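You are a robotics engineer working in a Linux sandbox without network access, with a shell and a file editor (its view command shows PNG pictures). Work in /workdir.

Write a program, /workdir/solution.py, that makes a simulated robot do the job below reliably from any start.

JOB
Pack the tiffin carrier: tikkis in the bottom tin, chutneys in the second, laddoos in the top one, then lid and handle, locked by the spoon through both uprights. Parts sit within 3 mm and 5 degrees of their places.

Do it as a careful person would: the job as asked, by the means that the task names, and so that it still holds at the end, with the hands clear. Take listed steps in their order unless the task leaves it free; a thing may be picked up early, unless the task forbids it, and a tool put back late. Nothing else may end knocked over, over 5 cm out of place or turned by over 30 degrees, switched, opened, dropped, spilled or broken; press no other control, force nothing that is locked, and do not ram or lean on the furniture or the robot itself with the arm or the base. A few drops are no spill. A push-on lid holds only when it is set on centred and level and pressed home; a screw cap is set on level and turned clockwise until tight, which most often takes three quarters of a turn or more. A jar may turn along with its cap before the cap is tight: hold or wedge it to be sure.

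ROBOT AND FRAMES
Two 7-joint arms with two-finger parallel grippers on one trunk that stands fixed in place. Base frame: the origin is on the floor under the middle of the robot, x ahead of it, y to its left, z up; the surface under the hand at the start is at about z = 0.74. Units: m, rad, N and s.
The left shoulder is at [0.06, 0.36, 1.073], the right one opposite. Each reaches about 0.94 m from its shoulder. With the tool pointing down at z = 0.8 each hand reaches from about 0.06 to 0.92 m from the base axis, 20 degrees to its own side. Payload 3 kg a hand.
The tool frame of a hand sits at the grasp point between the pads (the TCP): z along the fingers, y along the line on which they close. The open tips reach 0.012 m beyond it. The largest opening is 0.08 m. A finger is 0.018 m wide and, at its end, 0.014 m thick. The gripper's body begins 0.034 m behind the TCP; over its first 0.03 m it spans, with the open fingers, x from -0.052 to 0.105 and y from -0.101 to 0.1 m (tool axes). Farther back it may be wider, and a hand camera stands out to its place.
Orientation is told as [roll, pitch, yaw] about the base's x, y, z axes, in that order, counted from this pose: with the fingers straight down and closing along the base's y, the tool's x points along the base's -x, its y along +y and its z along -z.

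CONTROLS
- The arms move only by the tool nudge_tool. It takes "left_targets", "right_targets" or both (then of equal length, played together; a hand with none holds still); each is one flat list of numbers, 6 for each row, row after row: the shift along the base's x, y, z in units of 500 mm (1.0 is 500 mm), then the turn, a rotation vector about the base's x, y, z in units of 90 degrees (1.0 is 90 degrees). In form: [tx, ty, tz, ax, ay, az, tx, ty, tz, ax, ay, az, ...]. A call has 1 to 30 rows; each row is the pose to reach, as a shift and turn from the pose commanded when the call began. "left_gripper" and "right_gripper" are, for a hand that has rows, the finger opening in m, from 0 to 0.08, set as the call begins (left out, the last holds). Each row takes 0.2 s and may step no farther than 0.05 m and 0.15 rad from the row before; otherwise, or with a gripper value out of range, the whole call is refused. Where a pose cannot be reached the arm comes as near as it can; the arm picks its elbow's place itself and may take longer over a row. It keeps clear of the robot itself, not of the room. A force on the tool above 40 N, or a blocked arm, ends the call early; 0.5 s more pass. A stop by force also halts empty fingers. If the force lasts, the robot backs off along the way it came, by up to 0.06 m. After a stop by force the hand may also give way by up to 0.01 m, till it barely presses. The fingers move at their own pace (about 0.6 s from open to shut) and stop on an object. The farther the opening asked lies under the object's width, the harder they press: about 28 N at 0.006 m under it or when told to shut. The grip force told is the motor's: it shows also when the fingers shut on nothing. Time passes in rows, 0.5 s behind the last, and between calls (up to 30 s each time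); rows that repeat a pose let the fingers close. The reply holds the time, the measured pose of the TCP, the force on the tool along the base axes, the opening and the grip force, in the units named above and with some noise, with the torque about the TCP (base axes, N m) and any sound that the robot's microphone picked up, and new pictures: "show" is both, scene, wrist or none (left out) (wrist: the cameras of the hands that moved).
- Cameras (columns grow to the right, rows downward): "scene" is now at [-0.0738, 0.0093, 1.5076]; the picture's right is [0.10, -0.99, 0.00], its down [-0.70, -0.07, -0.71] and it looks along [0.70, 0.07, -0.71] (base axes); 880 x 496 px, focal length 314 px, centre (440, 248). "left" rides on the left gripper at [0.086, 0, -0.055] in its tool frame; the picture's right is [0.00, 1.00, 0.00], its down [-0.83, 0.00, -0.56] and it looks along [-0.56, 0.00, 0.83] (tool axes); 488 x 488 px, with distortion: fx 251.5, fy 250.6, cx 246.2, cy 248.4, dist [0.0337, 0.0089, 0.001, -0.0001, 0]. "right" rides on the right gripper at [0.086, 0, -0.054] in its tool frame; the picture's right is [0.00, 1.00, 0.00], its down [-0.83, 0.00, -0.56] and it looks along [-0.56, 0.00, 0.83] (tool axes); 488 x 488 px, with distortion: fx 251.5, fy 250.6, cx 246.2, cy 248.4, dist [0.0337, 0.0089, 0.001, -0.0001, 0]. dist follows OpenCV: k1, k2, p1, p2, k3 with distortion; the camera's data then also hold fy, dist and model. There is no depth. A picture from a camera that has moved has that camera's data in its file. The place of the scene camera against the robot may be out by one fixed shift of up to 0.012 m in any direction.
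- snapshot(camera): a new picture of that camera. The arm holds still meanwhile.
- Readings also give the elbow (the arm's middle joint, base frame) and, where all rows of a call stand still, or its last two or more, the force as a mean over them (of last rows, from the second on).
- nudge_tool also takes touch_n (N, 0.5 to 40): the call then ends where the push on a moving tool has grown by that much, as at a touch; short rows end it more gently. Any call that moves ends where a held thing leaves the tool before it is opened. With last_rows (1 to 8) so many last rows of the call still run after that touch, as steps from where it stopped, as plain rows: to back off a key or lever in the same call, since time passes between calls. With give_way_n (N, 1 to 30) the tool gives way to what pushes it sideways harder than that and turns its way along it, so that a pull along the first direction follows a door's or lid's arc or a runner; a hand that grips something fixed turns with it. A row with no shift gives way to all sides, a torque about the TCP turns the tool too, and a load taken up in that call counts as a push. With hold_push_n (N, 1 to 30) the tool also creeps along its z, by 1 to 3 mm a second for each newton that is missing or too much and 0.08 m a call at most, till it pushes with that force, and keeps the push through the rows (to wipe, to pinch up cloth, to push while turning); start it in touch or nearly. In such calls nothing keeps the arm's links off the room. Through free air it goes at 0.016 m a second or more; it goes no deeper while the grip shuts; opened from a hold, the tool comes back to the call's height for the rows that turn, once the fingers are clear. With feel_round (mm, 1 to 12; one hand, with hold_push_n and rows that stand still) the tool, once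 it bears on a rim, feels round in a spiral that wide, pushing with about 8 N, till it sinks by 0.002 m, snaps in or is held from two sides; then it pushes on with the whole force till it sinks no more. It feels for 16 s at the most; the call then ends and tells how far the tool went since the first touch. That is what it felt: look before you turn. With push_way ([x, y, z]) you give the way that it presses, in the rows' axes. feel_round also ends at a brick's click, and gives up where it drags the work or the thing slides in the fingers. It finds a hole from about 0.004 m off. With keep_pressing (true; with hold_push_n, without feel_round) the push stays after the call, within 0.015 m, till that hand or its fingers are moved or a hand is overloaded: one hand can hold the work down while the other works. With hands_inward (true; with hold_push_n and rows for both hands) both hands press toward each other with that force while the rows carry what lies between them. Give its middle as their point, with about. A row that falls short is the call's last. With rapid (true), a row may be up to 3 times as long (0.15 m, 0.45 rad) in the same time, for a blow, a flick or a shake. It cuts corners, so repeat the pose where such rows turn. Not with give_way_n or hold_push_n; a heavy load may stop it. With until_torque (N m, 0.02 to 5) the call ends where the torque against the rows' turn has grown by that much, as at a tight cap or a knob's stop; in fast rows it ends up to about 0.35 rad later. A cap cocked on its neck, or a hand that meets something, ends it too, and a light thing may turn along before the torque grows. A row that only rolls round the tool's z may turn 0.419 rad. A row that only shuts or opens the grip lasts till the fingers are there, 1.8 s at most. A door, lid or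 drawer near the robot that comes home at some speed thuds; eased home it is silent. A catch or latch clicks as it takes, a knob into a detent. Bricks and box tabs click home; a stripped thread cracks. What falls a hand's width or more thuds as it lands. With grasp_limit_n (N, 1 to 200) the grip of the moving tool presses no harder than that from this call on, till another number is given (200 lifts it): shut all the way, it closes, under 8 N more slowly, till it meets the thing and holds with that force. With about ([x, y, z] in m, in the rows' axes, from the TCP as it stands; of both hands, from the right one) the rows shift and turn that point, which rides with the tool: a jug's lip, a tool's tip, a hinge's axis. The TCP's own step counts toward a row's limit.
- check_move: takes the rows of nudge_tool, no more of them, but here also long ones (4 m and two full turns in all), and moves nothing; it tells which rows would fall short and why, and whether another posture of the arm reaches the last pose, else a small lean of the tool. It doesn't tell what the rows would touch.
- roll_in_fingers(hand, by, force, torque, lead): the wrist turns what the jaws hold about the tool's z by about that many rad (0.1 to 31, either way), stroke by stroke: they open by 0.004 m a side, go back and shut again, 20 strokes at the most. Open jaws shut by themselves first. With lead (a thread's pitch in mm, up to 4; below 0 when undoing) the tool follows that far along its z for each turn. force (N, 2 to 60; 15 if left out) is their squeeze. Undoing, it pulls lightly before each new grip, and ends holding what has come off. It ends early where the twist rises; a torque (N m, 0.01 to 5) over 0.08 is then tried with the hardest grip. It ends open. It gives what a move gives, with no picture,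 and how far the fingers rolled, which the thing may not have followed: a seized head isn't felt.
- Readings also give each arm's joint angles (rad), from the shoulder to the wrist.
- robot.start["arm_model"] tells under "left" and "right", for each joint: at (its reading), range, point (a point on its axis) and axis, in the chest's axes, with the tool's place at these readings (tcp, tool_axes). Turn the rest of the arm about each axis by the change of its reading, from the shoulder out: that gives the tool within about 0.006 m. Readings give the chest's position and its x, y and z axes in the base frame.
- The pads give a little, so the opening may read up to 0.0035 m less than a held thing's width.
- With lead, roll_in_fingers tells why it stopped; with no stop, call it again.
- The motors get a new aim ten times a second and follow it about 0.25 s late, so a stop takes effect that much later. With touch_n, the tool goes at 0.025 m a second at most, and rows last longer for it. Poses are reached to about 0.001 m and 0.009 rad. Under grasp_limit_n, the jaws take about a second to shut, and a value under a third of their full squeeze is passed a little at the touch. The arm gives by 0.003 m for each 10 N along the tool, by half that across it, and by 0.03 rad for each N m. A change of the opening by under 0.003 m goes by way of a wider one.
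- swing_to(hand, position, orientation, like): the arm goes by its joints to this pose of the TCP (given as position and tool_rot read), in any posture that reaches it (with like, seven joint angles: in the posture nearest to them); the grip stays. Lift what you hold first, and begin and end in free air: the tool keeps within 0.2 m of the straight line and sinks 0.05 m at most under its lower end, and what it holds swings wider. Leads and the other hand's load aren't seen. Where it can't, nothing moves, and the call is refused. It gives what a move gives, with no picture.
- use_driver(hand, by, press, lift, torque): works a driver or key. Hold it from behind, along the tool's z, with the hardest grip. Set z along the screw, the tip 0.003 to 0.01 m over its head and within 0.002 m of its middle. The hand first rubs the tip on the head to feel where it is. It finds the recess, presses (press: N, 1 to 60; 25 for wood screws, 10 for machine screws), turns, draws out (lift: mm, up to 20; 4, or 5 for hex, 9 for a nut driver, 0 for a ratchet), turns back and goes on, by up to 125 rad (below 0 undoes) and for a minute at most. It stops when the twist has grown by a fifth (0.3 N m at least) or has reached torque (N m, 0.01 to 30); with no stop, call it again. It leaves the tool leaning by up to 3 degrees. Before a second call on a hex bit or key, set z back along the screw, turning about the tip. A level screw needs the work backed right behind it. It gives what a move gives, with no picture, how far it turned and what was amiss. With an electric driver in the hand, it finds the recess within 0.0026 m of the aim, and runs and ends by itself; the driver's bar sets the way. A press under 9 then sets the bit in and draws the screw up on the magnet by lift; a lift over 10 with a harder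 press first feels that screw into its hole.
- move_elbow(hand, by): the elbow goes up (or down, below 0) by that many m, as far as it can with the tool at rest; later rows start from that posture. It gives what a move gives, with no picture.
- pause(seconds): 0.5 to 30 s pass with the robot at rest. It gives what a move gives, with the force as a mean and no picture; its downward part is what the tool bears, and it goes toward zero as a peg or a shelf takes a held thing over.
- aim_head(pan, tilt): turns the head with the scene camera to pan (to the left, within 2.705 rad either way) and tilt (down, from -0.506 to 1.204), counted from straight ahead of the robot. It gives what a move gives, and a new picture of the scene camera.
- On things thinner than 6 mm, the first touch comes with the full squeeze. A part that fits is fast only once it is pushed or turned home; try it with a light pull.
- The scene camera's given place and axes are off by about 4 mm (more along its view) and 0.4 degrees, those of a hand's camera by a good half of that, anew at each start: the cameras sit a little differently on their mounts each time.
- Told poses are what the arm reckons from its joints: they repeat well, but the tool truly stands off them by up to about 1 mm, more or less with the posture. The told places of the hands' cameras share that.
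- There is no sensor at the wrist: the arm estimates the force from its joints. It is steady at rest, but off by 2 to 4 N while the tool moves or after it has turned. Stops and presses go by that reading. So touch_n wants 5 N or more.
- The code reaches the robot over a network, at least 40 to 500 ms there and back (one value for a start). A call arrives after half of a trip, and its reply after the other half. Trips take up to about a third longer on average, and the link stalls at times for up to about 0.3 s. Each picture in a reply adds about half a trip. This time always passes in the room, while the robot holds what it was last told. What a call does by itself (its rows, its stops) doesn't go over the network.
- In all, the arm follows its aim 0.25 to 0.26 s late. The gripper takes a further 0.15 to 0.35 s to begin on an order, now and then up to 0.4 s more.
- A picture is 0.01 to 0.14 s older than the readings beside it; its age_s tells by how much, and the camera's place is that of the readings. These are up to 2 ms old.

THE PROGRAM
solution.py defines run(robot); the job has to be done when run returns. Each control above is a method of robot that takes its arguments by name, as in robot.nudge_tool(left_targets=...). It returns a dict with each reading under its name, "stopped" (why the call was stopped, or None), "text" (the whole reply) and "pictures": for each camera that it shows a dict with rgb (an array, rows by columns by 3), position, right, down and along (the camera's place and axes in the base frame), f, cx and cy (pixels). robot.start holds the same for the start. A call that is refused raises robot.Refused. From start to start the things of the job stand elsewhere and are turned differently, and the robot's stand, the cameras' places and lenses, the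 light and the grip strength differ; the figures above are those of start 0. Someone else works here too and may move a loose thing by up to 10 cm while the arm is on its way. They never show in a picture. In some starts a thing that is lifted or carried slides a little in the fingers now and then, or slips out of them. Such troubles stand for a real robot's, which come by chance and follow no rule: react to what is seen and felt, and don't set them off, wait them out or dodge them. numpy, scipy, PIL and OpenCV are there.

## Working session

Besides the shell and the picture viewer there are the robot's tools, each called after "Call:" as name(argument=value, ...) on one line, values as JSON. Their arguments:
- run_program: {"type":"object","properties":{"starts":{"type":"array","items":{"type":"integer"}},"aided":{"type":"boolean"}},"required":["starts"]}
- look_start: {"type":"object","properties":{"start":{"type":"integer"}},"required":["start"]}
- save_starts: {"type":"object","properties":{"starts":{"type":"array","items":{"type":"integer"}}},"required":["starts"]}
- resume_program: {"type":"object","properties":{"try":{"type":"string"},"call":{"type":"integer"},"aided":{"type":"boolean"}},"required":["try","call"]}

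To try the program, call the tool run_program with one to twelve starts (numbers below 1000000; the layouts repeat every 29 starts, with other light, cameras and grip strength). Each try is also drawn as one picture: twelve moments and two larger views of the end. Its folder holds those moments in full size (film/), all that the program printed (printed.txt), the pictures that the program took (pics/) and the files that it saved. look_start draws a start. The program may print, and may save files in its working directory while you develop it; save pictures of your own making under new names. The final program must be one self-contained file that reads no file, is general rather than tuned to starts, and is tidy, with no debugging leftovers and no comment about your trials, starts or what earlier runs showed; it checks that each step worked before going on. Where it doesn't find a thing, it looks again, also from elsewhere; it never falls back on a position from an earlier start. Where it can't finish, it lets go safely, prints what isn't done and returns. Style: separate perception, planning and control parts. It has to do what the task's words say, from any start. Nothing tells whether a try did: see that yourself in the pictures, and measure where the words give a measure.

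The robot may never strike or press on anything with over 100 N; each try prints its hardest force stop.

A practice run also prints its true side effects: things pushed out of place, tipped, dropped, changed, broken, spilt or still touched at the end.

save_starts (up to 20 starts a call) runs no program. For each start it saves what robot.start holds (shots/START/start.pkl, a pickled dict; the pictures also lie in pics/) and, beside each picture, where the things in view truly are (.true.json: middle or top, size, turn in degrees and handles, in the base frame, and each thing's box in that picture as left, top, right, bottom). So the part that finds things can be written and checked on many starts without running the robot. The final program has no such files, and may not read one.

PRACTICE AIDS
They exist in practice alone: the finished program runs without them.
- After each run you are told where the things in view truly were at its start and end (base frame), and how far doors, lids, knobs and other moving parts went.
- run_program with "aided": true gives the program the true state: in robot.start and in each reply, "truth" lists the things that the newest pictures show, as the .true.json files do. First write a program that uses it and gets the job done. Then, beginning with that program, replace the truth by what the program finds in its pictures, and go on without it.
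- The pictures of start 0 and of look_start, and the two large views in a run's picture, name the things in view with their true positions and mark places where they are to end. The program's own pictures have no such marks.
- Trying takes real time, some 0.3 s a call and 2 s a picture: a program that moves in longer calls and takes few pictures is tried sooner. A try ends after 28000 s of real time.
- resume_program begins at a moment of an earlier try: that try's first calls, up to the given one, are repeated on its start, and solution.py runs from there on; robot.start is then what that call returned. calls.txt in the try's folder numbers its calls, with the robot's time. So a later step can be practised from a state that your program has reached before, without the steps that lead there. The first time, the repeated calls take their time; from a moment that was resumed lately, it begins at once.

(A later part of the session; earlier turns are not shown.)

```bash
cd /workdir && cat src/40_find.py | head -420
```

```text
# ============================================================================
# Perception: finding the things
# ============================================================================

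CELL, MAP_ORIGIN, MAP_SIZE = 0.002, np.array([0.36, -0.66]), (400, 768)
MAP_POINTS = np.dstack([MAP_ORIGIN + CELL * np.dstack(np.indices(MAP_SIZE)), np.zeros(MAP_SIZE)])
UPRIGHT = [np.eye(3)]
LEANING, STEEP = ([turn(tilt * DEG * heading(way)) for tilt in tilts
                   for way in ticks(0, 2 * np.pi, 12 / max(tilt, 1))[1:]]
                  for tilts in [(0, 11, 22, 33, 44), (55, 66, 77)])
FLOORS = np.r_[ticks(TABLE_Z, REST_Z, 0.0061), TABLE_Z + SEAT_HEIGHTS[4] + ticks(-0.006, 0.006, 0.006)]
FALLEN_TOOLS = [  # a shape, the heights at which it may lie, and its rolls there in degrees
    (HANDLE, FLOORS, (-18, 0, 18)), (HANDLE, FLOORS + PLATE_HALF, (88, 104, 120)),
    (SPOON, FLOORS, (0,))]


def cells_of(points, finer=1):
    """Index of the table map's cell under each point; the map's border stands for beyond."""
    return tuple(((points[..., k] - MAP_ORIGIN[k]) * (finer / CELL) + 0.5).astype(int)
                 .clip(0, finer * MAP_SIZE[k] - 1) for k in (0, 1))


def peaks(scores, count, apart):
    """The highest cells of a table map that lie apart, each with its place and score."""
    scores = scores.astype(np.float32)
    for _ in range(count):
        cell = np.unravel_index(scores.argmax(), MAP_SIZE)
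        yield cell, MAP_ORIGIN + CELL * np.array(cell), scores[cell]
        cv2.circle(scores, (int(cell[1]), int(cell[0])), round(apart / CELL), -1e9, -1)


class Overlay:
    """Several views laid over one another on level planes, to search the whole table."""

    def __init__(self, views, explained=(), area=None):
        """The edges of the explained things are left out, and those seen beyond an area."""
        self.views, self._spectra, self.edges = views, {}, []
        for view in views:
            strength, rays = view.edge_rays([visible_edges(thing.shape.edges, thing.pose, view)
                                             for thing in explained])
            if area is not None:
                strength = strength * area[cells_of(view.at_height(rays[0], TABLE_Z))]
            self.edges.append((strength, rays))

    def spectrum(self, z):
        """Fourier transform of the views' edges on a plane, as doubled-angle complex numbers."""
        if z not in self._spectra:
            field, voters = np.zeros(MAP_SIZE, np.complex64), np.zeros(MAP_SIZE, np.float32)
            for view, (strength, rays) in zip(self.views, self.edges):
                if view.eye[2] > z + 0.05:
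                    a, b = view.at_height(rays, z)
                    way = (b - a) @ [1, 1j, 0]
                    np.add.at(field, cells_of((a + b) / 2), strength * (way / abs(way)) ** 2
                              * np.minimum(abs(way) / CELL, 1))
                    shown = view.shows(MAP_POINTS[4::8, 4::8] + z * Z)
                    voters += np.kron(shown, np.ones((8, 8), bool))
            field[[0, -1]] = field[:, [0, -1]] = 0
            field = ndimage.gaussian_filter(field, 0.9) / (voters + 1.5)
            self._spectra[z] = fft.fft2(field)
        return self._spectra[z]

    def search(self, shape, heights, turns=UPRIGHT, count=4, where=True):
        """Poses, of the given heights and turns, at which a shape's edges are best borne out."""
        best, choice = np.zeros(MAP_SIZE), np.zeros((*MAP_SIZE, 2), int)
        for which, rotation in enumerate(turns):
            edges = moved_edges(make_pose(rotation=rotation), shape.edges((50 * Z - X) @ rotation))
            edges = edges[np.abs(edges[:, 5]) < 0.5]
            layers, stencils = np.rint(edges[:, 2] / 0.003).astype(int), {}
            for layer in set(layers):
                part, stencil = edges[layers == layer], np.zeros(MAP_SIZE, np.complex64)
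                np.add.at(stencil, tuple(np.rint(part[:, :2] / CELL).astype(int).T),
                          (part[:, 3:5] @ [1, 1j]) ** 2)
                stencils[layer] = fft.fft2(stencil).conj()
            for k, z in enumerate(heights):
                scores = fft.ifft2(sum(self.spectrum(round(z + 0.003 * layer, 3)) * stencil
                                       for layer, stencil in stencils.items())).real
                choice[scores > best] = k, which
                best = np.maximum(best, scores)
        return [make_pose((*place, heights[choice[cell][0]]), turns[choice[cell][1]])
                for cell, place, _ in peaks(best * where, count, 0.06)]

    def patches(self, tint, z, count, where):
        """Middles of the patches that have a colour in many of the views that show them."""
        votes, voters = np.zeros(MAP_SIZE), np.zeros(MAP_SIZE)
        for view in self.views:
            pixels = cv2.resize(view.project(MAP_POINTS[2::5, 1::3] + z * Z), MAP_SIZE[::-1])
            free = view.sample(view.free, pixels) / 255
            votes += free * view.sample(view.tinted(tint).mask, pixels) / 255
            voters += free
        solid = (votes > 0.3 * np.maximum(voters, 2)).astype(np.uint8)
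        depth = cv2.GaussianBlur(cv2.distanceTransform(solid, cv2.DIST_L2, 5), (0, 0), 1) * CELL
        return [np.array([*place, z]) for _, place, size in peaks(depth * where, count, 0.028)
                if size > 0.003]


def spread_of(shift=0.01, height=0.005, tilt=0.1, yaw=0.2):
    return [shift, shift, height, tilt, tilt, yaw]


FLAT = spread_of(height=1e-5, tilt=1e-5)
STANDING = spread_of(height=0.0005, tilt=0.01, yaw=0.05)
STANDING_FLAT = spread_of(height=0.0004, tilt=0.002, yaw=0.05)
LYING = spread_of(height=0.0002, tilt=0.001, yaw=0.001)


def away_from(things, distance):
    """Mask of the table map's cells that are at least that far from the things."""
    places = MAP_POINTS[..., :2]
    return np.all([norm(places - thing.position[:2]) > distance for thing in things], 0)


def nearest_views(views, point, count, blockers=()):
    showing = [view for view in views if view.shows(point[None], blockers)[0]]
    return sorted(showing, key=lambda view: norm(view.eye - point))[:count]


def best_fit(shape, poses, views, spread, blockers=()):
    """The best of the fits that begin at the given poses."""
    views = [view.tinted(shape.tint) for view in views]
    fits = [fit_edges(shape.edges, pose, views, spread, blockers=blockers) for pose in poses]
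    return max(fits, key=Fit.merit)


def leanings(pose, angles, count):
    """The pose, leaning by each of the angles to so many sides."""
    return [stepped(pose, np.r_[0, 0, 0, angle * heading(2 * np.pi * k / count)])
            for angle in angles for k in range(count)]


def pick_apart(found, counts, apart, least):
    """Turns the best (shape, fit) pairs into things: so many of a shape, none in another's place."""
    things = []
    for shape, fit in sorted(found, key=lambda pair: -pair[1].support):
        if (fit.support > least and fit.count > 30
                and sum(thing.shape is shape for thing in things) < counts[shape]
                and all(norm(thing.position - fit.pose[:3, 3]) > apart for thing in things)):
            things.append(Thing(shape, fit.pose))
            things[-1].fit = fit  # DBG
    return things


def seat(frame, level):
    """Where a part of the stack belongs in the frame."""
    return frame.pose @ make_pose(SEAT_HEIGHTS[level] * Z)


def fit_vessel(shape, pose, views, blockers=()):
    """A tin or the lid near a pose, upright or leaning."""
    grid = pose_grid(pose, x=(0.009, 0.003), y=(0.009, 0.003), z=(0.012, 0.004),
                     rx=(10 * DEG, 5 * DEG), ry=(10 * DEG, 5 * DEG))
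    starts = distinct(rank_poses(shape.edges, grid, views, most=60), 3, 0.006)
    return best_fit(shape, [pose, *starts], views, spread_of(), blockers)


def find_frame(overlay, stack, last):
    """The frame's pose, known by its uprights and by the vessels that are stacked in it."""
    vessels = list(zip([part.shape for part in stack if part.shape in (TIN, LID)], SEAT_HEIGHTS))
    shape, height = [(FRAME, 0.0), *vessels][-1]
    found = []
    for pose in overlay.search(shape, [TABLE_Z + height], count=3) + ([last.pose] if last else []):
        views = nearest_views(overlay.views, pose[:3, 3], 8)
        start = level_pose((*pose[:2, 3], TABLE_Z), 90 * DEG)
        hidden = [Thing(vessel, shifted(start, z * Z)) for vessel, z in vessels]
        start = rank_poses(UPRIGHTS, pose_grid(start, rz=(90 * DEG, 1.5 * DEG)), views)[0]
        frame = best_fit(FRAME, [start], views, FLAT, hidden)
        posts = fit_edges(UPRIGHTS, frame.pose, views, FLAT, (2,), hidden)
        if posts.support > 0.3:
            found.append((posts.support * frame.support, frame.pose))
    print("frames", [(round(s, 2), p[:2, 3].round(3).tolist()) for s, p in found])  # DBG
    return max(found, key=lambda entry: entry[0], default=(0, None))[1]


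def find_vessels(overlay, counts, known, heights, turns=UPRIGHT, where=True):
    """The tins and the lid that stand about at one of the heights."""
    found = []
    for shape in filter(counts.get, counts):
        for pose in overlay.search(shape, heights, turns, 2 + counts[shape], where):
            fit = fit_vessel(shape, pose, nearest_views(overlay.views, pose[:3, 3], 6), known)
            if (min(heights) - 0.004 < fit.pose[2, 3] < max(heights) + 0.008
                    and all(norm(thing.position - fit.pose[:3, 3]) > 0.012
                            for thing in known if thing.shape is not FRAME)):
                found.append((shape, fit))
    return pick_apart(found, counts, 0.1, 0.4)


def find_furnishings(overlay, known):
    """The two mats, and the card that stands behind them."""
    things, yaws = [], [turn(yaw * DEG * Z) for yaw in range(-30, 31)]
    ahead = MAP_POINTS[..., 0]
    for _ in MATS:
        poses = overlay.search(MATS[0], [TABLE_Z], yaws, 6,
                               away_from(things, 0.35) & (ahead > 0.6) & (ahead < 0.9))
        found = [(shape, best_fit(shape, [pose @ make_pose(y * Y) for pose in poses for y in ys],
                                  overlay.views, FLAT, known))
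                 for shape, ys in zip(MATS, [(0,), (-0.01, 0.01)])]
        things += pick_apart(found, dict.fromkeys(MATS, 1), 1.0, 0.35)
    poses = [rank_poses(CARD.edges, pose_grid(pose, x=(0.009, 0.003), y=(0.15, 0.003)), overlay.views)[0]
             for pose in overlay.search(CARD, [TABLE_Z], yaws, 4, ahead > 0.89)]
    return things + pick_apart([(CARD, best_fit(CARD, poses, overlay.views, FLAT, known))],
                               {CARD: 1}, 0, 0.3)


def likeness(shape, pose, views, known):
    """How well the views bear out what tells a tool from any long edge: its wood, or its bowl."""
    if shape is SPOON:
        ends = fit_edges(shape.cross_edges, pose, views, np.full(6, 1e-5), (2,), known)
        return min(1, 2 * ends.support)
    grip = apply(pose, GRIP_Z * Z + np.outer(ticks(-0.04, 0.04, 0.005), X))
    colours = [view.sample(view.rgb, view.project(grip))[view.shows(grip, known)] for view in views]
    return np.mean([red > 1.25 * green for part in colours for red, green, _ in part] or 0)


def find_tool(overlay, shape, known, heights, rolls=()):
    """The handle or the spoon: level, or else sloping and rolled by about one of the angles."""
    turns = [turn(yaw * DEG * Z) @ turn(np.mean(rolls or 0) * DEG * X)
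             for yaw in np.arange(0, 360 if shape is SPOON or rolls else 180, 1.5)]
    spread, found = [0.01, 0.01, 0.005, 0.002 if shape is SPOON else 0.1, 0.05, 0.2], []
    for pose in overlay.search(shape, heights, turns, 6):
        views = nearest_views(overlay.views, pose[:3, 3], 6)
        starts = list(pose_grid(pose, ry=(3 * DEG, 3 * DEG))[1:])
        for roll in rolls:
            grid = pose_grid(pose @ make_pose(rotation=turn((roll - np.mean(rolls)) * DEG * X)),
                             x=(0.012, 0.006), y=(0.012, 0.004), z=(0.012, 0.004),
                             ry=(12 * DEG, 3 * DEG), rz=(6 * DEG, 3 * DEG))
            starts += distinct(rank_poses(shape.edges, grid, views, most=60), 3, 0.006)
        fit = best_fit(shape, starts, views, spread, known)
        fit.support *= likeness(shape, fit.pose, views, known)
        found.append((shape, fit))
    print("tool", shape.name, rolls, [(f.pose[:3, 3].round(3).tolist(), round(tilt_of(f.pose) / DEG), round(float(f.support), 2)) for _, f in found if f.support > 0.25])  # DBG
    return pick_apart(found, {shape: 1}, 0, 0.42 if np.mean(rolls or 0) else 0.58)


def find_food(overlay, counts, z, known, where, least=0.58):
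    """Pieces of food that rest at about that height, within a mask of the table map."""
    found = []
    for tint in dict.fromkeys(shape.tint for shape in counts):
        shapes = [shape for shape in counts if shape.tint == tint]
        above = 0.009 if tint == "orange" else 0.023
        for place in overlay.patches(tint, z + above, 7 + sum(map(counts.get, shapes)), where):
            views = nearest_views(overlay.views, place, 5, known)
            for shape in shapes:
                tinted = [view.tinted(tint) for view in views]
                grid = pose_grid(level_pose((*place[:2], z + shape.height / 2)),
                                 x=(0.012, 0.003), y=(0.012, 0.003), z=(0.015, 0.003))
                start = rank_poses(shape.edges, grid, tinted, 2.0, known, 30)[0]
                fit = best_fit(shape, [start, *leanings(start, shape.tilts, 6)], views,
                               spread_of(tilt=0.3, yaw=1e-3), known)
                if abs(fit.pose[2, 3] - start[2, 3]) < 0.012:
                    found.append((shape, fit))
    return pick_apart(found, counts, 0.022, least)


def find_upturned(overlay, shape, floors, known, where):
    """A chutney that stands on its lid, and so shows next to nothing of its colour."""
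    heights = np.array(floors) + shape.height / 2
    fits = [best_fit(UPTURNED_POT, [pose], nearest_views(overlay.views, pose[:3, 3], 6, known),
                     spread_of(height=0.002, tilt=0.05, yaw=1e-3), known)
            for pose in overlay.search(UPTURNED_POT, heights, [turn(np.pi * X)], 5, where)]
    print("upturned", [(f.pose[:3, 3].round(3).tolist(), round(float(f.support), 2), f.count) for f in fits])  # DBG
    return pick_apart([(shape, fit) for fit in fits], {shape: 1}, 0, 0.55)


def follow(thing, views, blockers, spread, shaded=False):
    """Finds a thing again near where it was. Tells whether it is there."""
    shape, faint = thing.shape, thing.shape is FRAME_TOP
    if shape in CHUTNEYS and tilt_of(thing.pose) > 150 * DEG:
        shape = UPTURNED_POT
    views, model = [view.tinted(shape.tint) for view in views], shape.far_edges if shaded else shape.edges
    grid = pose_grid(thing.pose, x=(spread[0], 0.0015), y=(spread[1], 0.0015),
                     rz=(spread[5] * (shape.name == "frame"), 0.015))
    starts = distinct(rank_poses(model, grid, views, blockers=blockers), 3 if faint else 1, 0.002)
    fit = max((fit_edges(model, start, views, spread, blockers=blockers)
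               for start in [thing.pose, *starts]),
              key=lambda fit: fit.merit() - 20 * faint * flat_distance(fit.pose, thing.pose))
    print("follow", thing.shape.name, (step_between(thing.pose, fit.pose) * 1e3).round(1), round(fit.support, 2), fit.count)  # DBG
    if fit.support < (0.28 if faint else 0.4) or fit.count < 12:
        return False
    thing.pose = fit.pose
    return True


def fit_in_hand(shape, in_hand, tool, views, blockers=()):
    """Where a held thing is in the tool frame, or None if the views don't show it there."""
    back, views = inverse(in_hand), [view.tinted(shape.tint) for view in views]
    if shape.tint:
        spread = [2e-5, 2e-4, 5e-4, 1e-3, 1e-3, 1e-3]
        grid = [shifted(tool, -sag * Z) for sag in [0, *ticks(-0.004, 0.012, 0.001)]]
    elif shape is SPOON:
        spread = [2e-3, 2e-3, 2e-3, 0.002, 0.05, 0.01] if len(views) > 1 else [1e-3, 2e-5, 1e-3, 1e-3, 0.05, 1e-4]
        grid = pose_grid(tool, x=(0.003, 0.003), z=(0.004, 0.001), ry=(12 * DEG, 0.5 * DEG))
    else:
        spread = [2e-3, 1e-4, 2e-3, 0.03, 0.05, 0.002]
        grid = pose_grid(tool, x=(0.004, 0.002), z=(0.006, 0.002), rx=(7.5 * DEG, 1.5 * DEG),
                         ry=(9 * DEG, 1.5 * DEG))

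    def model(eye):
        return moved_edges(in_hand, shape.edges(apply(back, eye)))

    starts = distinct(rank_poses(model, grid, views, 2.0, blockers, 70), 3, 0.003)
    fits = [fit_edges(model, start, views, spread, blockers=blockers) for start in [tool, *starts]]
    fit = max(fits, key=lambda fit: fit.support + 0.15 * (fit is fits[0])
              - 15 * norm(step_between(tool, fit.pose)[:3]))
    print("in hand", shape.name, (step_between(np.eye(4), inverse(tool) @ fit.pose) * 1e3).round(1), round(fit.support, 2), fit.count)  # DBG
    return inverse(tool) @ fit.pose @ in_hand if fit.support > 0.25 else None


def find_on_stack(scene, views):
    """The next part of the stack if it lies on the carrier, however far it has gone home."""
    level, blockers = len(scene.stack), [scene.frame, *scene.stack]
    shape, home = STACK[level], seat(scene.frame, level)

    def best_of(grid, spread):
        starts = distinct(rank_poses(shape.edges, grid, views, blockers=blockers), 5, 0.003)
        return best_fit(shape, starts, views, spread, blockers)

    if shape is SPOON:
        hole = make_pose(-UPRIGHT_X * X)
        slants = pose_grid(home @ hole @ make_pose(rotation=turn(-5 * DEG * Y)),
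                           ry=(6 * DEG, DEG), rz=(4 * DEG, DEG)) @ inverse(hole)
        depths = pose_grid(make_pose(-0.05 * X), x=(0.05, 0.002))
        fit = max(best_of(pose_grid(home, x=(0.02, 0.001), y=(0.003, 0.0015)),
                          [0.01, 0.001, 0.001, 0.002, 0.002, 0.002]),
                  best_of(np.vstack([slant @ depths for slant in slants]),
                          [0.01, 0.01, 0.005, 0.002, 0.05, 0.05]), key=Fit.merit)
    else:
        fit = best_of(pose_grid(shifted(home, 0.01 * Z), z=(0.012, 0.002), rx=(12 * DEG, 3 * DEG),
                                ry=(10 * DEG, 2 * DEG)), spread_of(tilt=0.05, yaw=0.05))
    print("on stack", shape.name, (step_between(np.eye(4), inverse(home) @ fit.pose) * 1e3).round(1), round(fit.support, 2), fit.count)  # DBG
    return pick_apart([(shape, fit)] * int(fit.pose[2, 3] > home[2, 3] - 0.004), {shape: 1}, 0, 0.5)


def levelled(pose, z=None):
    position = pose[:3, 3] if z is None else (*pose[:2, 3], z)
    return make_pose(position, turn_onto(pose[:3, 2], Z) @ pose[:3, :3])


class Scene:
    """Everything on the table: the carrier as far as it is built, and what lies about."""

    def __init__(self):
        self.frame = None
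        self.stack = []  # the parts that are known to sit in the frame
        self.packed = []  # the food in the top tin
        self.loose, self.furnishings = [], []

    def find_all(self, views):
        """Finds the carrier and the loose things anew. Tells whether the frame was seen."""
        overlay, level = Overlay(views), len(self.stack)
        pose = find_frame(overlay, self.stack, self.frame)
        if pose is None:
            return False
        self.frame = self.frame or Thing(FRAME, pose)
        self.move_carrier(pose)
        self.loose = find_on_stack(self, nearest_views(views, seat(self.frame, level)[:3, 3], 6))
        self.loose += find_vessels(overlay, self.missing(TIN, LID), self.blockers(),
                                   ticks(TABLE_Z, MAT_Z, 0.007), where=away_from([self.frame], 0.1))
        if len(self.furnishings) <= len(MATS):
            self.furnishings = []
            self.furnishings = find_furnishings(overlay, self.things)
        heights = TABLE_Z + np.arange(0.006, max(0.07, SEAT_HEIGHTS[level] + 0.04), 0.009)
        for turns in (LEANING, STEEP):
            if any(self.missing(TIN, LID).values()):
                self.loose += find_vessels(self.unexplained(views), self.missing(TIN, LID),
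                                           self.blockers(), heights, turns)
        blockers = self.blockers()
        wanted = {shape: len(places) for menu in MENU[max(0, level - 1):]
                  for shape, places in menu.items()}
        self.loose += find_food(overlay, wanted, MAT_Z, blockers, away_from(self.stack, TIN_RADIUS))
        for shape, count in self.missing(HANDLE, SPOON).items():
            self.loose += find_tool(overlay, shape, blockers, [REST_Z]) if count else []
        for shape, heights, rolls in FALLEN_TOOLS:
            if self.missing(shape)[shape]:
                self.loose += find_tool(self.unexplained(views), shape, blockers, heights, rolls)
        self.loose += self.find_lost_pot(overlay, [TABLE_Z, MAT_Z], away_from(self.stack, TIN_RADIUS))
        for thing in self.loose:
            self.rest(thing)
        return True

    def unexplained(self, views):
        """What the views show in the working area besides the things that have been found."""
        return Overlay(views, self.things, self.working_area(-0.025) & self.level_ground(0.012))

    def find_lost_pot(self, overlay, floors, where):
        """A chutney that is yet to be packed, and that its colour has not given away."""
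        food = [thing for thing in self.things if thing.shape.tint]
        for shape in CHUTNEYS * (len(self.stack) <= 2):
            if all(piece.shape is not shape for piece in food):
                return find_upturned(overlay, shape, floors, self.blockers(),
                                     where & away_from(food, 0.03))
        return []

    def find_uprights(self, views, top):
        """Measures the frame beside its topmost part, just measured. Tells whether it is there."""
        tips, top_pose = Thing(FRAME_TOP, self.frame.pose.copy()), top.pose
        if flat_distance(tips.pose, top_pose) < 0.008:
            tips.pose[:2, 3] = top_pose[:2, 3]
        if found := follow(tips, views, self.blockers(self.frame), STANDING_FLAT):
            self.move_carrier(levelled(tips.pose, TABLE_Z))
            top.pose = top_pose
        return found

    def count_packed(self, overlay):
        """Finds the food in the top tin."""
        tin, floor = self.stack[-1], self.tin_floor()[2, 3]
        wanted = {shape: len(places) for shape, places in self.menu().items()}
        inside = ~away_from([tin], TIN_RADIUS)
        self.packed = find_food(overlay, wanted, floor + 0.006, [self.frame, tin], inside, least=0.45)
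        for food in self.packed:
            flat = Thing(food.shape, level_pose((*food.position[:2], floor + food.shape.height / 2)))
            toppled = food.shape is not TIKKI and tilt_of(food.pose) > 50 * DEG
            if (not toppled and food.position[2] < flat.position[2] + 0.009
                    and follow(flat, overlay.views, [self.frame, tin], FLAT, shaded=True)):
                food.pose = flat.pose
        if MINT in wanted:
            self.packed += self.find_lost_pot(overlay, [floor], inside)
        print("packed", [(f.shape.name, (apply(inverse(self.tin_floor()), f.position) * 1e3).round(1).tolist(), round(tilt_of(f.pose) / DEG)) for f in self.packed])  # DBG

    def move_carrier(self, pose):
        """Gives the frame a new pose; what it holds goes along."""
```

```bash
cd /workdir && sed -n 245,385p src/20_camera.py; sed -n '420,$p' src/40_find.py
```

```text
class Fit:
    """A fitted pose, the share of its visible edges that were found, and how many there were."""

    def __init__(self, pose, support=0.0, count=0):
        self.pose, self.support, self.count = pose, support, count

    def merit(self):
        return self.support * self.count / (self.count + 20)


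def fit_edges(model, pose, views, spread, reaches=(5, 3, 2, 1.5), blockers=()):
    """Refines a pose. The spread is how far it may shift along, and turn about, its own axes."""
    prior, axes = pose, np.kron(np.eye(2), pose[:3, :3])
    stiffness = axes / np.square(spread) @ axes.T
    for reach in reaches:
        shown = [(view, visible_edges(model, pose, view, blockers)) for view in views]
        found = [match_edges(view, edges, pose[:3, 3], reach)
                 for view, edges in shown if len(edges)]
        if not found:
            return Fit(pose)
        offsets, weights, slopes = (np.concatenate(part) for part in zip(*found))
        step = robust_step(offsets, weights, slopes, 0.6 * reach, step_between(prior, pose),
                           stiffness)
        pose = stepped(pose, step)
    support = np.mean(weights * np.exp(-0.5 * ((offsets - slopes @ step) / 0.8) ** 2))
    return Fit(pose, support, len(offsets))


def rank_poses(model, poses, views, blur=1.5, blockers=(), most=120):
    """Sorts poses, all near the first, by how well the model's edges lie on the pictures'."""
    poses = np.asarray(poses)
    scores = np.zeros(len(poses))
    for view in views:
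        edges = model(apply(inverse(poses[0]), view.eye))
        for blocker in blockers:
            edges = edges[~blocker.hides(view.eye, apply(poses[0], edges[:, :3]))]
        edges = edges[::max(1, len(edges) // most)]
        for batch in np.array_split(np.arange(len(poses)), len(poses) // 200 + 1):
            turns, places = poses[batch, :3, :3].transpose(0, 2, 1), poses[batch, None, :3, 3]
            pixels, normals = view.normals(edges[:, :3] @ turns + places, edges[:, 3:6] @ turns)
            field = view.sample(view.edge_field(blur), pixels)
            nx, ny = normals[..., 0], normals[..., 1]
            match = field[..., 0] * (nx * nx - ny * ny) + field[..., 1] * 2 * nx * ny
            scores[batch] += match.sum(1)
    return poses[np.argsort(-scores)]


def pose_grid(pose, **spans):
    """The pose and a grid round it; spans are (half width, step) for x, y, z, rx, ry, rz."""
    ticks = []
    for name in ("x", "y", "z", "rx", "ry", "rz"):
        half, step = spans.get(name, (0, 1))
        ticks.append(np.arange(-round(half / step), round(half / step) + 1) * step)
    steps = np.vstack([np.zeros(6), list(itertools.product(*ticks))])
    moves = np.tile(np.eye(4), (len(steps), 1, 1))
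    moves[:, :3, :3], moves[:, :3, 3] = turn(steps[:, 3:]), steps[:, :3]
    return pose @ moves


def distinct(poses, count, apart, lever=0.07):
    """The first few poses that differ from one another."""
    kept = []
    for pose in poses[:400]:
        if all(norm(pose[:3, 3] - k[:3, 3]) + lever * np.abs(pose[:3, :3] - k[:3, :3]).max()
               > apart for k in kept):
            kept.append(pose)
        if len(kept) == count:
            break
    return kept


# ============================================================================
# Perception: calibrating a hand camera's mount
# ============================================================================

MOUNT_SPREAD = np.array([0.003, 0.003, 0.004, 0.004, 0.004, 0.004])


def pad_edges(opening):
    """Outline of the two black finger pads as the hand's camera sees it, in the tool frame."""
    edges = []
    for side in (-1, 1):
        for a, b in [((0.00875, 0.001, 0.0102), (0.00875, 0.008, 0.0102)),
                     ((0.00875, 0.0093, 0.009), (0.00875, 0.0093, -0.004)),
                     ((0.007, 0.00815, -0.005), (-0.004, 0.00815, -0.005)),
                     ((-0.00875, 0.007, -0.00495), (-0.00875, 0.001, -0.0047))]:
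            ends = [(x, side * (y + opening / 2), z) for x, y, z in (a, b)]
            edges.append(line_edges(*ends, spacing=0.0007, sign=side))
    return np.vstack(edges)


def find_pads(view):
    """The pads' outline in a picture: its points, and the pixels and normals they appear at."""
    edges = moved_edges(view.tool, pad_edges(view.opening))
    points, signs = edges[:, :3], edges[:, 6]
    shifts = pose_grid(view.pose, x=(0.009, 0.0007), y=(0.009, 0.0007),
                       z=(0.013, 0.0015))[:, :3, 3] - view.eye
    normals = view.normals(points, edges[:, 3:6])[1]
    grey = cv2.GaussianBlur(view.rgb.mean(2, dtype=np.float32), (0, 0), 1.0)
    contrasts = []
    for batch in np.array_split(shifts, 50):
        pixels = view.project(points + batch[:, None])
        light, dark = (view.sample(grey, pixels + k * signs[:, None] * normals) for k in (2, -2))
        contrasts.extend(np.minimum(np.log((light + 10) / (dark + 10)), 0.6).sum(1))
    shift = shifts[np.argmax(contrasts)]
    for reach in (4, 2, 1.5):
        offsets, weights, slopes = match_edges(view, moved_edges(make_pose(shift), edges),
                                               view.eye, reach)
        pixels = view.project(points + shift) + offsets[:, None] * normals
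        shift = shift + robust_step(offsets, weights, slopes[:, :3], reach,
                                    np.zeros(3), np.eye(3))
    return points[weights > 0.5], pixels[weights > 0.5], normals[weights > 0.5]


def epipolar_errors(a, b, rays_a, rays_b):
    """How far, in pixels, matched rays of two views are from meeting."""
    rays_a, rays_b = rays_a @ a.pose[:3, :3].T, rays_b @ b.pose[:3, :3].T
    plane_a, plane_b = np.cross(rays_a, b.eye - a.eye), np.cross(rays_b, b.eye - a.eye)
    return a.focal[0] * (plane_a * rays_b).sum(1) / np.hypot(norm(plane_a), norm(plane_b))


def match_features(views):
    """Pairs of views with the camera rays of the spots that both show."""
    sift = cv2.SIFT_create(nfeatures=900, contrastThreshold=0.015)
    described = []
    for view in views:
        spots, codes = sift.detectAndCompute(cv2.cvtColor(view.rgb, cv2.COLOR_RGB2GRAY),
                                             cv2.erode(view.free, np.ones((13, 13))))
        if len(spots) > 10:
            described.append((view, view.camera_rays([s.pt for s in spots] - np.array(0.25)), codes))
    pairs = []
    for (a, rays_a, codes_a), (b, rays_b, codes_b) in itertools.combinations(described, 2):
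        matches = [(m.queryIdx, m.trainIdx) for m, n in
                   cv2.BFMatcher().knnMatch(codes_a, codes_b, k=2) if m.distance < 0.75 * n.distance]
        if len(matches) >= 8 and norm(a.eye - b.eye) > 0.03:
            first, second = np.array(matches).T
            good = np.abs(epipolar_errors(a, b, rays_a[first], rays_b[second])) < 3
            pairs.append((a, b, rays_a[first[good]], rays_b[second[good]]))
    return pairs

        """Gives the frame a new pose; what it holds goes along."""
        change = pose @ inverse(self.frame.pose)
        for thing in self.stack + self.packed:
            thing.pose = change @ thing.pose
        self.frame.pose = pose

    @property
    def things(self):
        carrier = [self.frame, *self.stack, *self.packed] if self.frame else []
        return carrier + self.loose + self.furnishings

    def besides(self, *left_out):
        return [thing for thing in self.things if thing not in left_out]

    def loose_ones(self, *shapes):
        return [thing for thing in self.loose if thing.shape in shapes]

    def missing(self, *shapes):
        """How many parts of each shape have not been found."""
        found = [thing.shape for thing in self.things]
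        return {shape: STACK.count(shape) - found.count(shape) for shape in shapes}

    def blockers(self, thing=None):
        """What may hide a thing from a camera."""
        return [other for other in self.besides(thing) if other.shape not in MATS and (
            thing is None or flat_distance(thing.pose, other.pose) < 0.17)]

    def floor_z(self, points):
        """The height of the table or the mat under points."""
        points = np.asarray(points) * (1, 1, 0) + (TABLE_Z + 0.001) * Z
        covered = np.zeros(points.shape[:-1], bool)
        for mat in self.furnishings:
            if mat.shape in MATS:
                covered |= mat.hides(100 * Z, points)
        return np.where(covered, MAT_Z, TABLE_Z)

    def working_area(self, inset):
        """Mask of the table map's cells on the mats or between them, that far in from their ends."""
        mats = [mat.skin()[::500] for mat in self.furnishings if mat.shape in MATS]
        area = np.zeros(MAP_SIZE, np.uint8)
        corners = np.int32(cells_of(np.vstack([*mats, self.frame.position])))
        cv2.fillConvexPoly(area, cv2.convexHull(corners.T[:, ::-1].copy()), 1)
        within, beyond = (cv2.distanceTransform(side, cv2.DIST_L2, 5) for side in (area, 1 - area))
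        return (within - beyond) * CELL > inset

    def level_ground(self, radius):
        """Mask of the table map's cells that lie so far from the edges of the mats."""
        floors, size = self.floor_z(MAP_POINTS), 2 * round(radius / CELL) + 1
        return ndimage.maximum_filter(floors, size) == ndimage.minimum_filter(floors, size)

    def lay_flat(self, food):
        food.pose = levelled(food.pose, self.floor_z(food.position) + food.shape.height / 2)

    def rest(self, thing):
        """Levels a thing's pose where the thing must be lying flat on what is under it."""
        shape = thing.shape
        if shape.tint:
            floors = self.floor_z(thing.position + revolved([(0, 0), (shape.radius - 0.003, 0)]))
            if (floors[0] == floors.max()
                    and abs(thing.position[2] - floors[0] - shape.height / 2) < 0.005
                    and tilt_of(thing.pose) < (40 if shape is LADDOO else 24) * DEG):
                self.lay_flat(thing)
        elif tilt_of(thing.pose) < 3 * DEG and shape is not SPOON:
            z = min((TABLE_Z, MAT_Z, REST_Z), key=lambda z: abs(z - thing.position[2]))
            thing.pose = levelled(thing.pose, z if abs(z - thing.position[2]) < 0.003 else None)

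    def menu(self):
        return MENU[len(self.stack) - 1]

    def lacking(self):
        """The kinds of food of which the top tin has too few."""
        packed = [food.shape for food in self.packed]
        return [shape for shape, places in self.menu().items() if packed.count(shape) < len(places)]

    def tin_floor(self):
        """The pose of the top tin's floor, with the frame's axes."""
        floor = seat(self.frame, len(self.stack) - 1) @ make_pose(TIN_FLOOR * Z)
        floor[:2, 3] = self.stack[-1].position[:2]
        return floor

    def arrived(self):
        """The next part of the stack if it lies on the carrier, else None."""
        return next((part for part in self.loose_ones(STACK[len(self.stack)])
                     if flat_distance(part.pose, self.frame.pose) < 0.1
                     and part.position[2] > seat(self.frame, len(self.stack))[2, 3] - 0.02), None)

    def tip_of(self, spoon):
        """How far the spoon's tip lies beyond the frame's middle."""
        return apply(inverse(self.frame.pose) @ spoon.pose, STEM_HALF * X)[0]

    def is_seated(self, part):
        """Whether the next part has gone down on the stack, or the spoon through both holes."""
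        off = apply(inverse(seat(self.frame, len(self.stack))), part.position)
        print("seated?", part.shape.name, (off * 1e3).round(1), round(tilt_of(part.pose) / DEG, 1))  # DBG
        if part.shape is SPOON:
            return self.tip_of(part) > UPRIGHT_X + 0.002 and norm(off[1:]) < 0.0055
        most_tilt = (4 if part.shape is HANDLE else 1.6) * DEG
        return norm(off[:2]) < 0.005 and off[2] < 0.0025 and tilt_of(part.pose) < most_tilt
```

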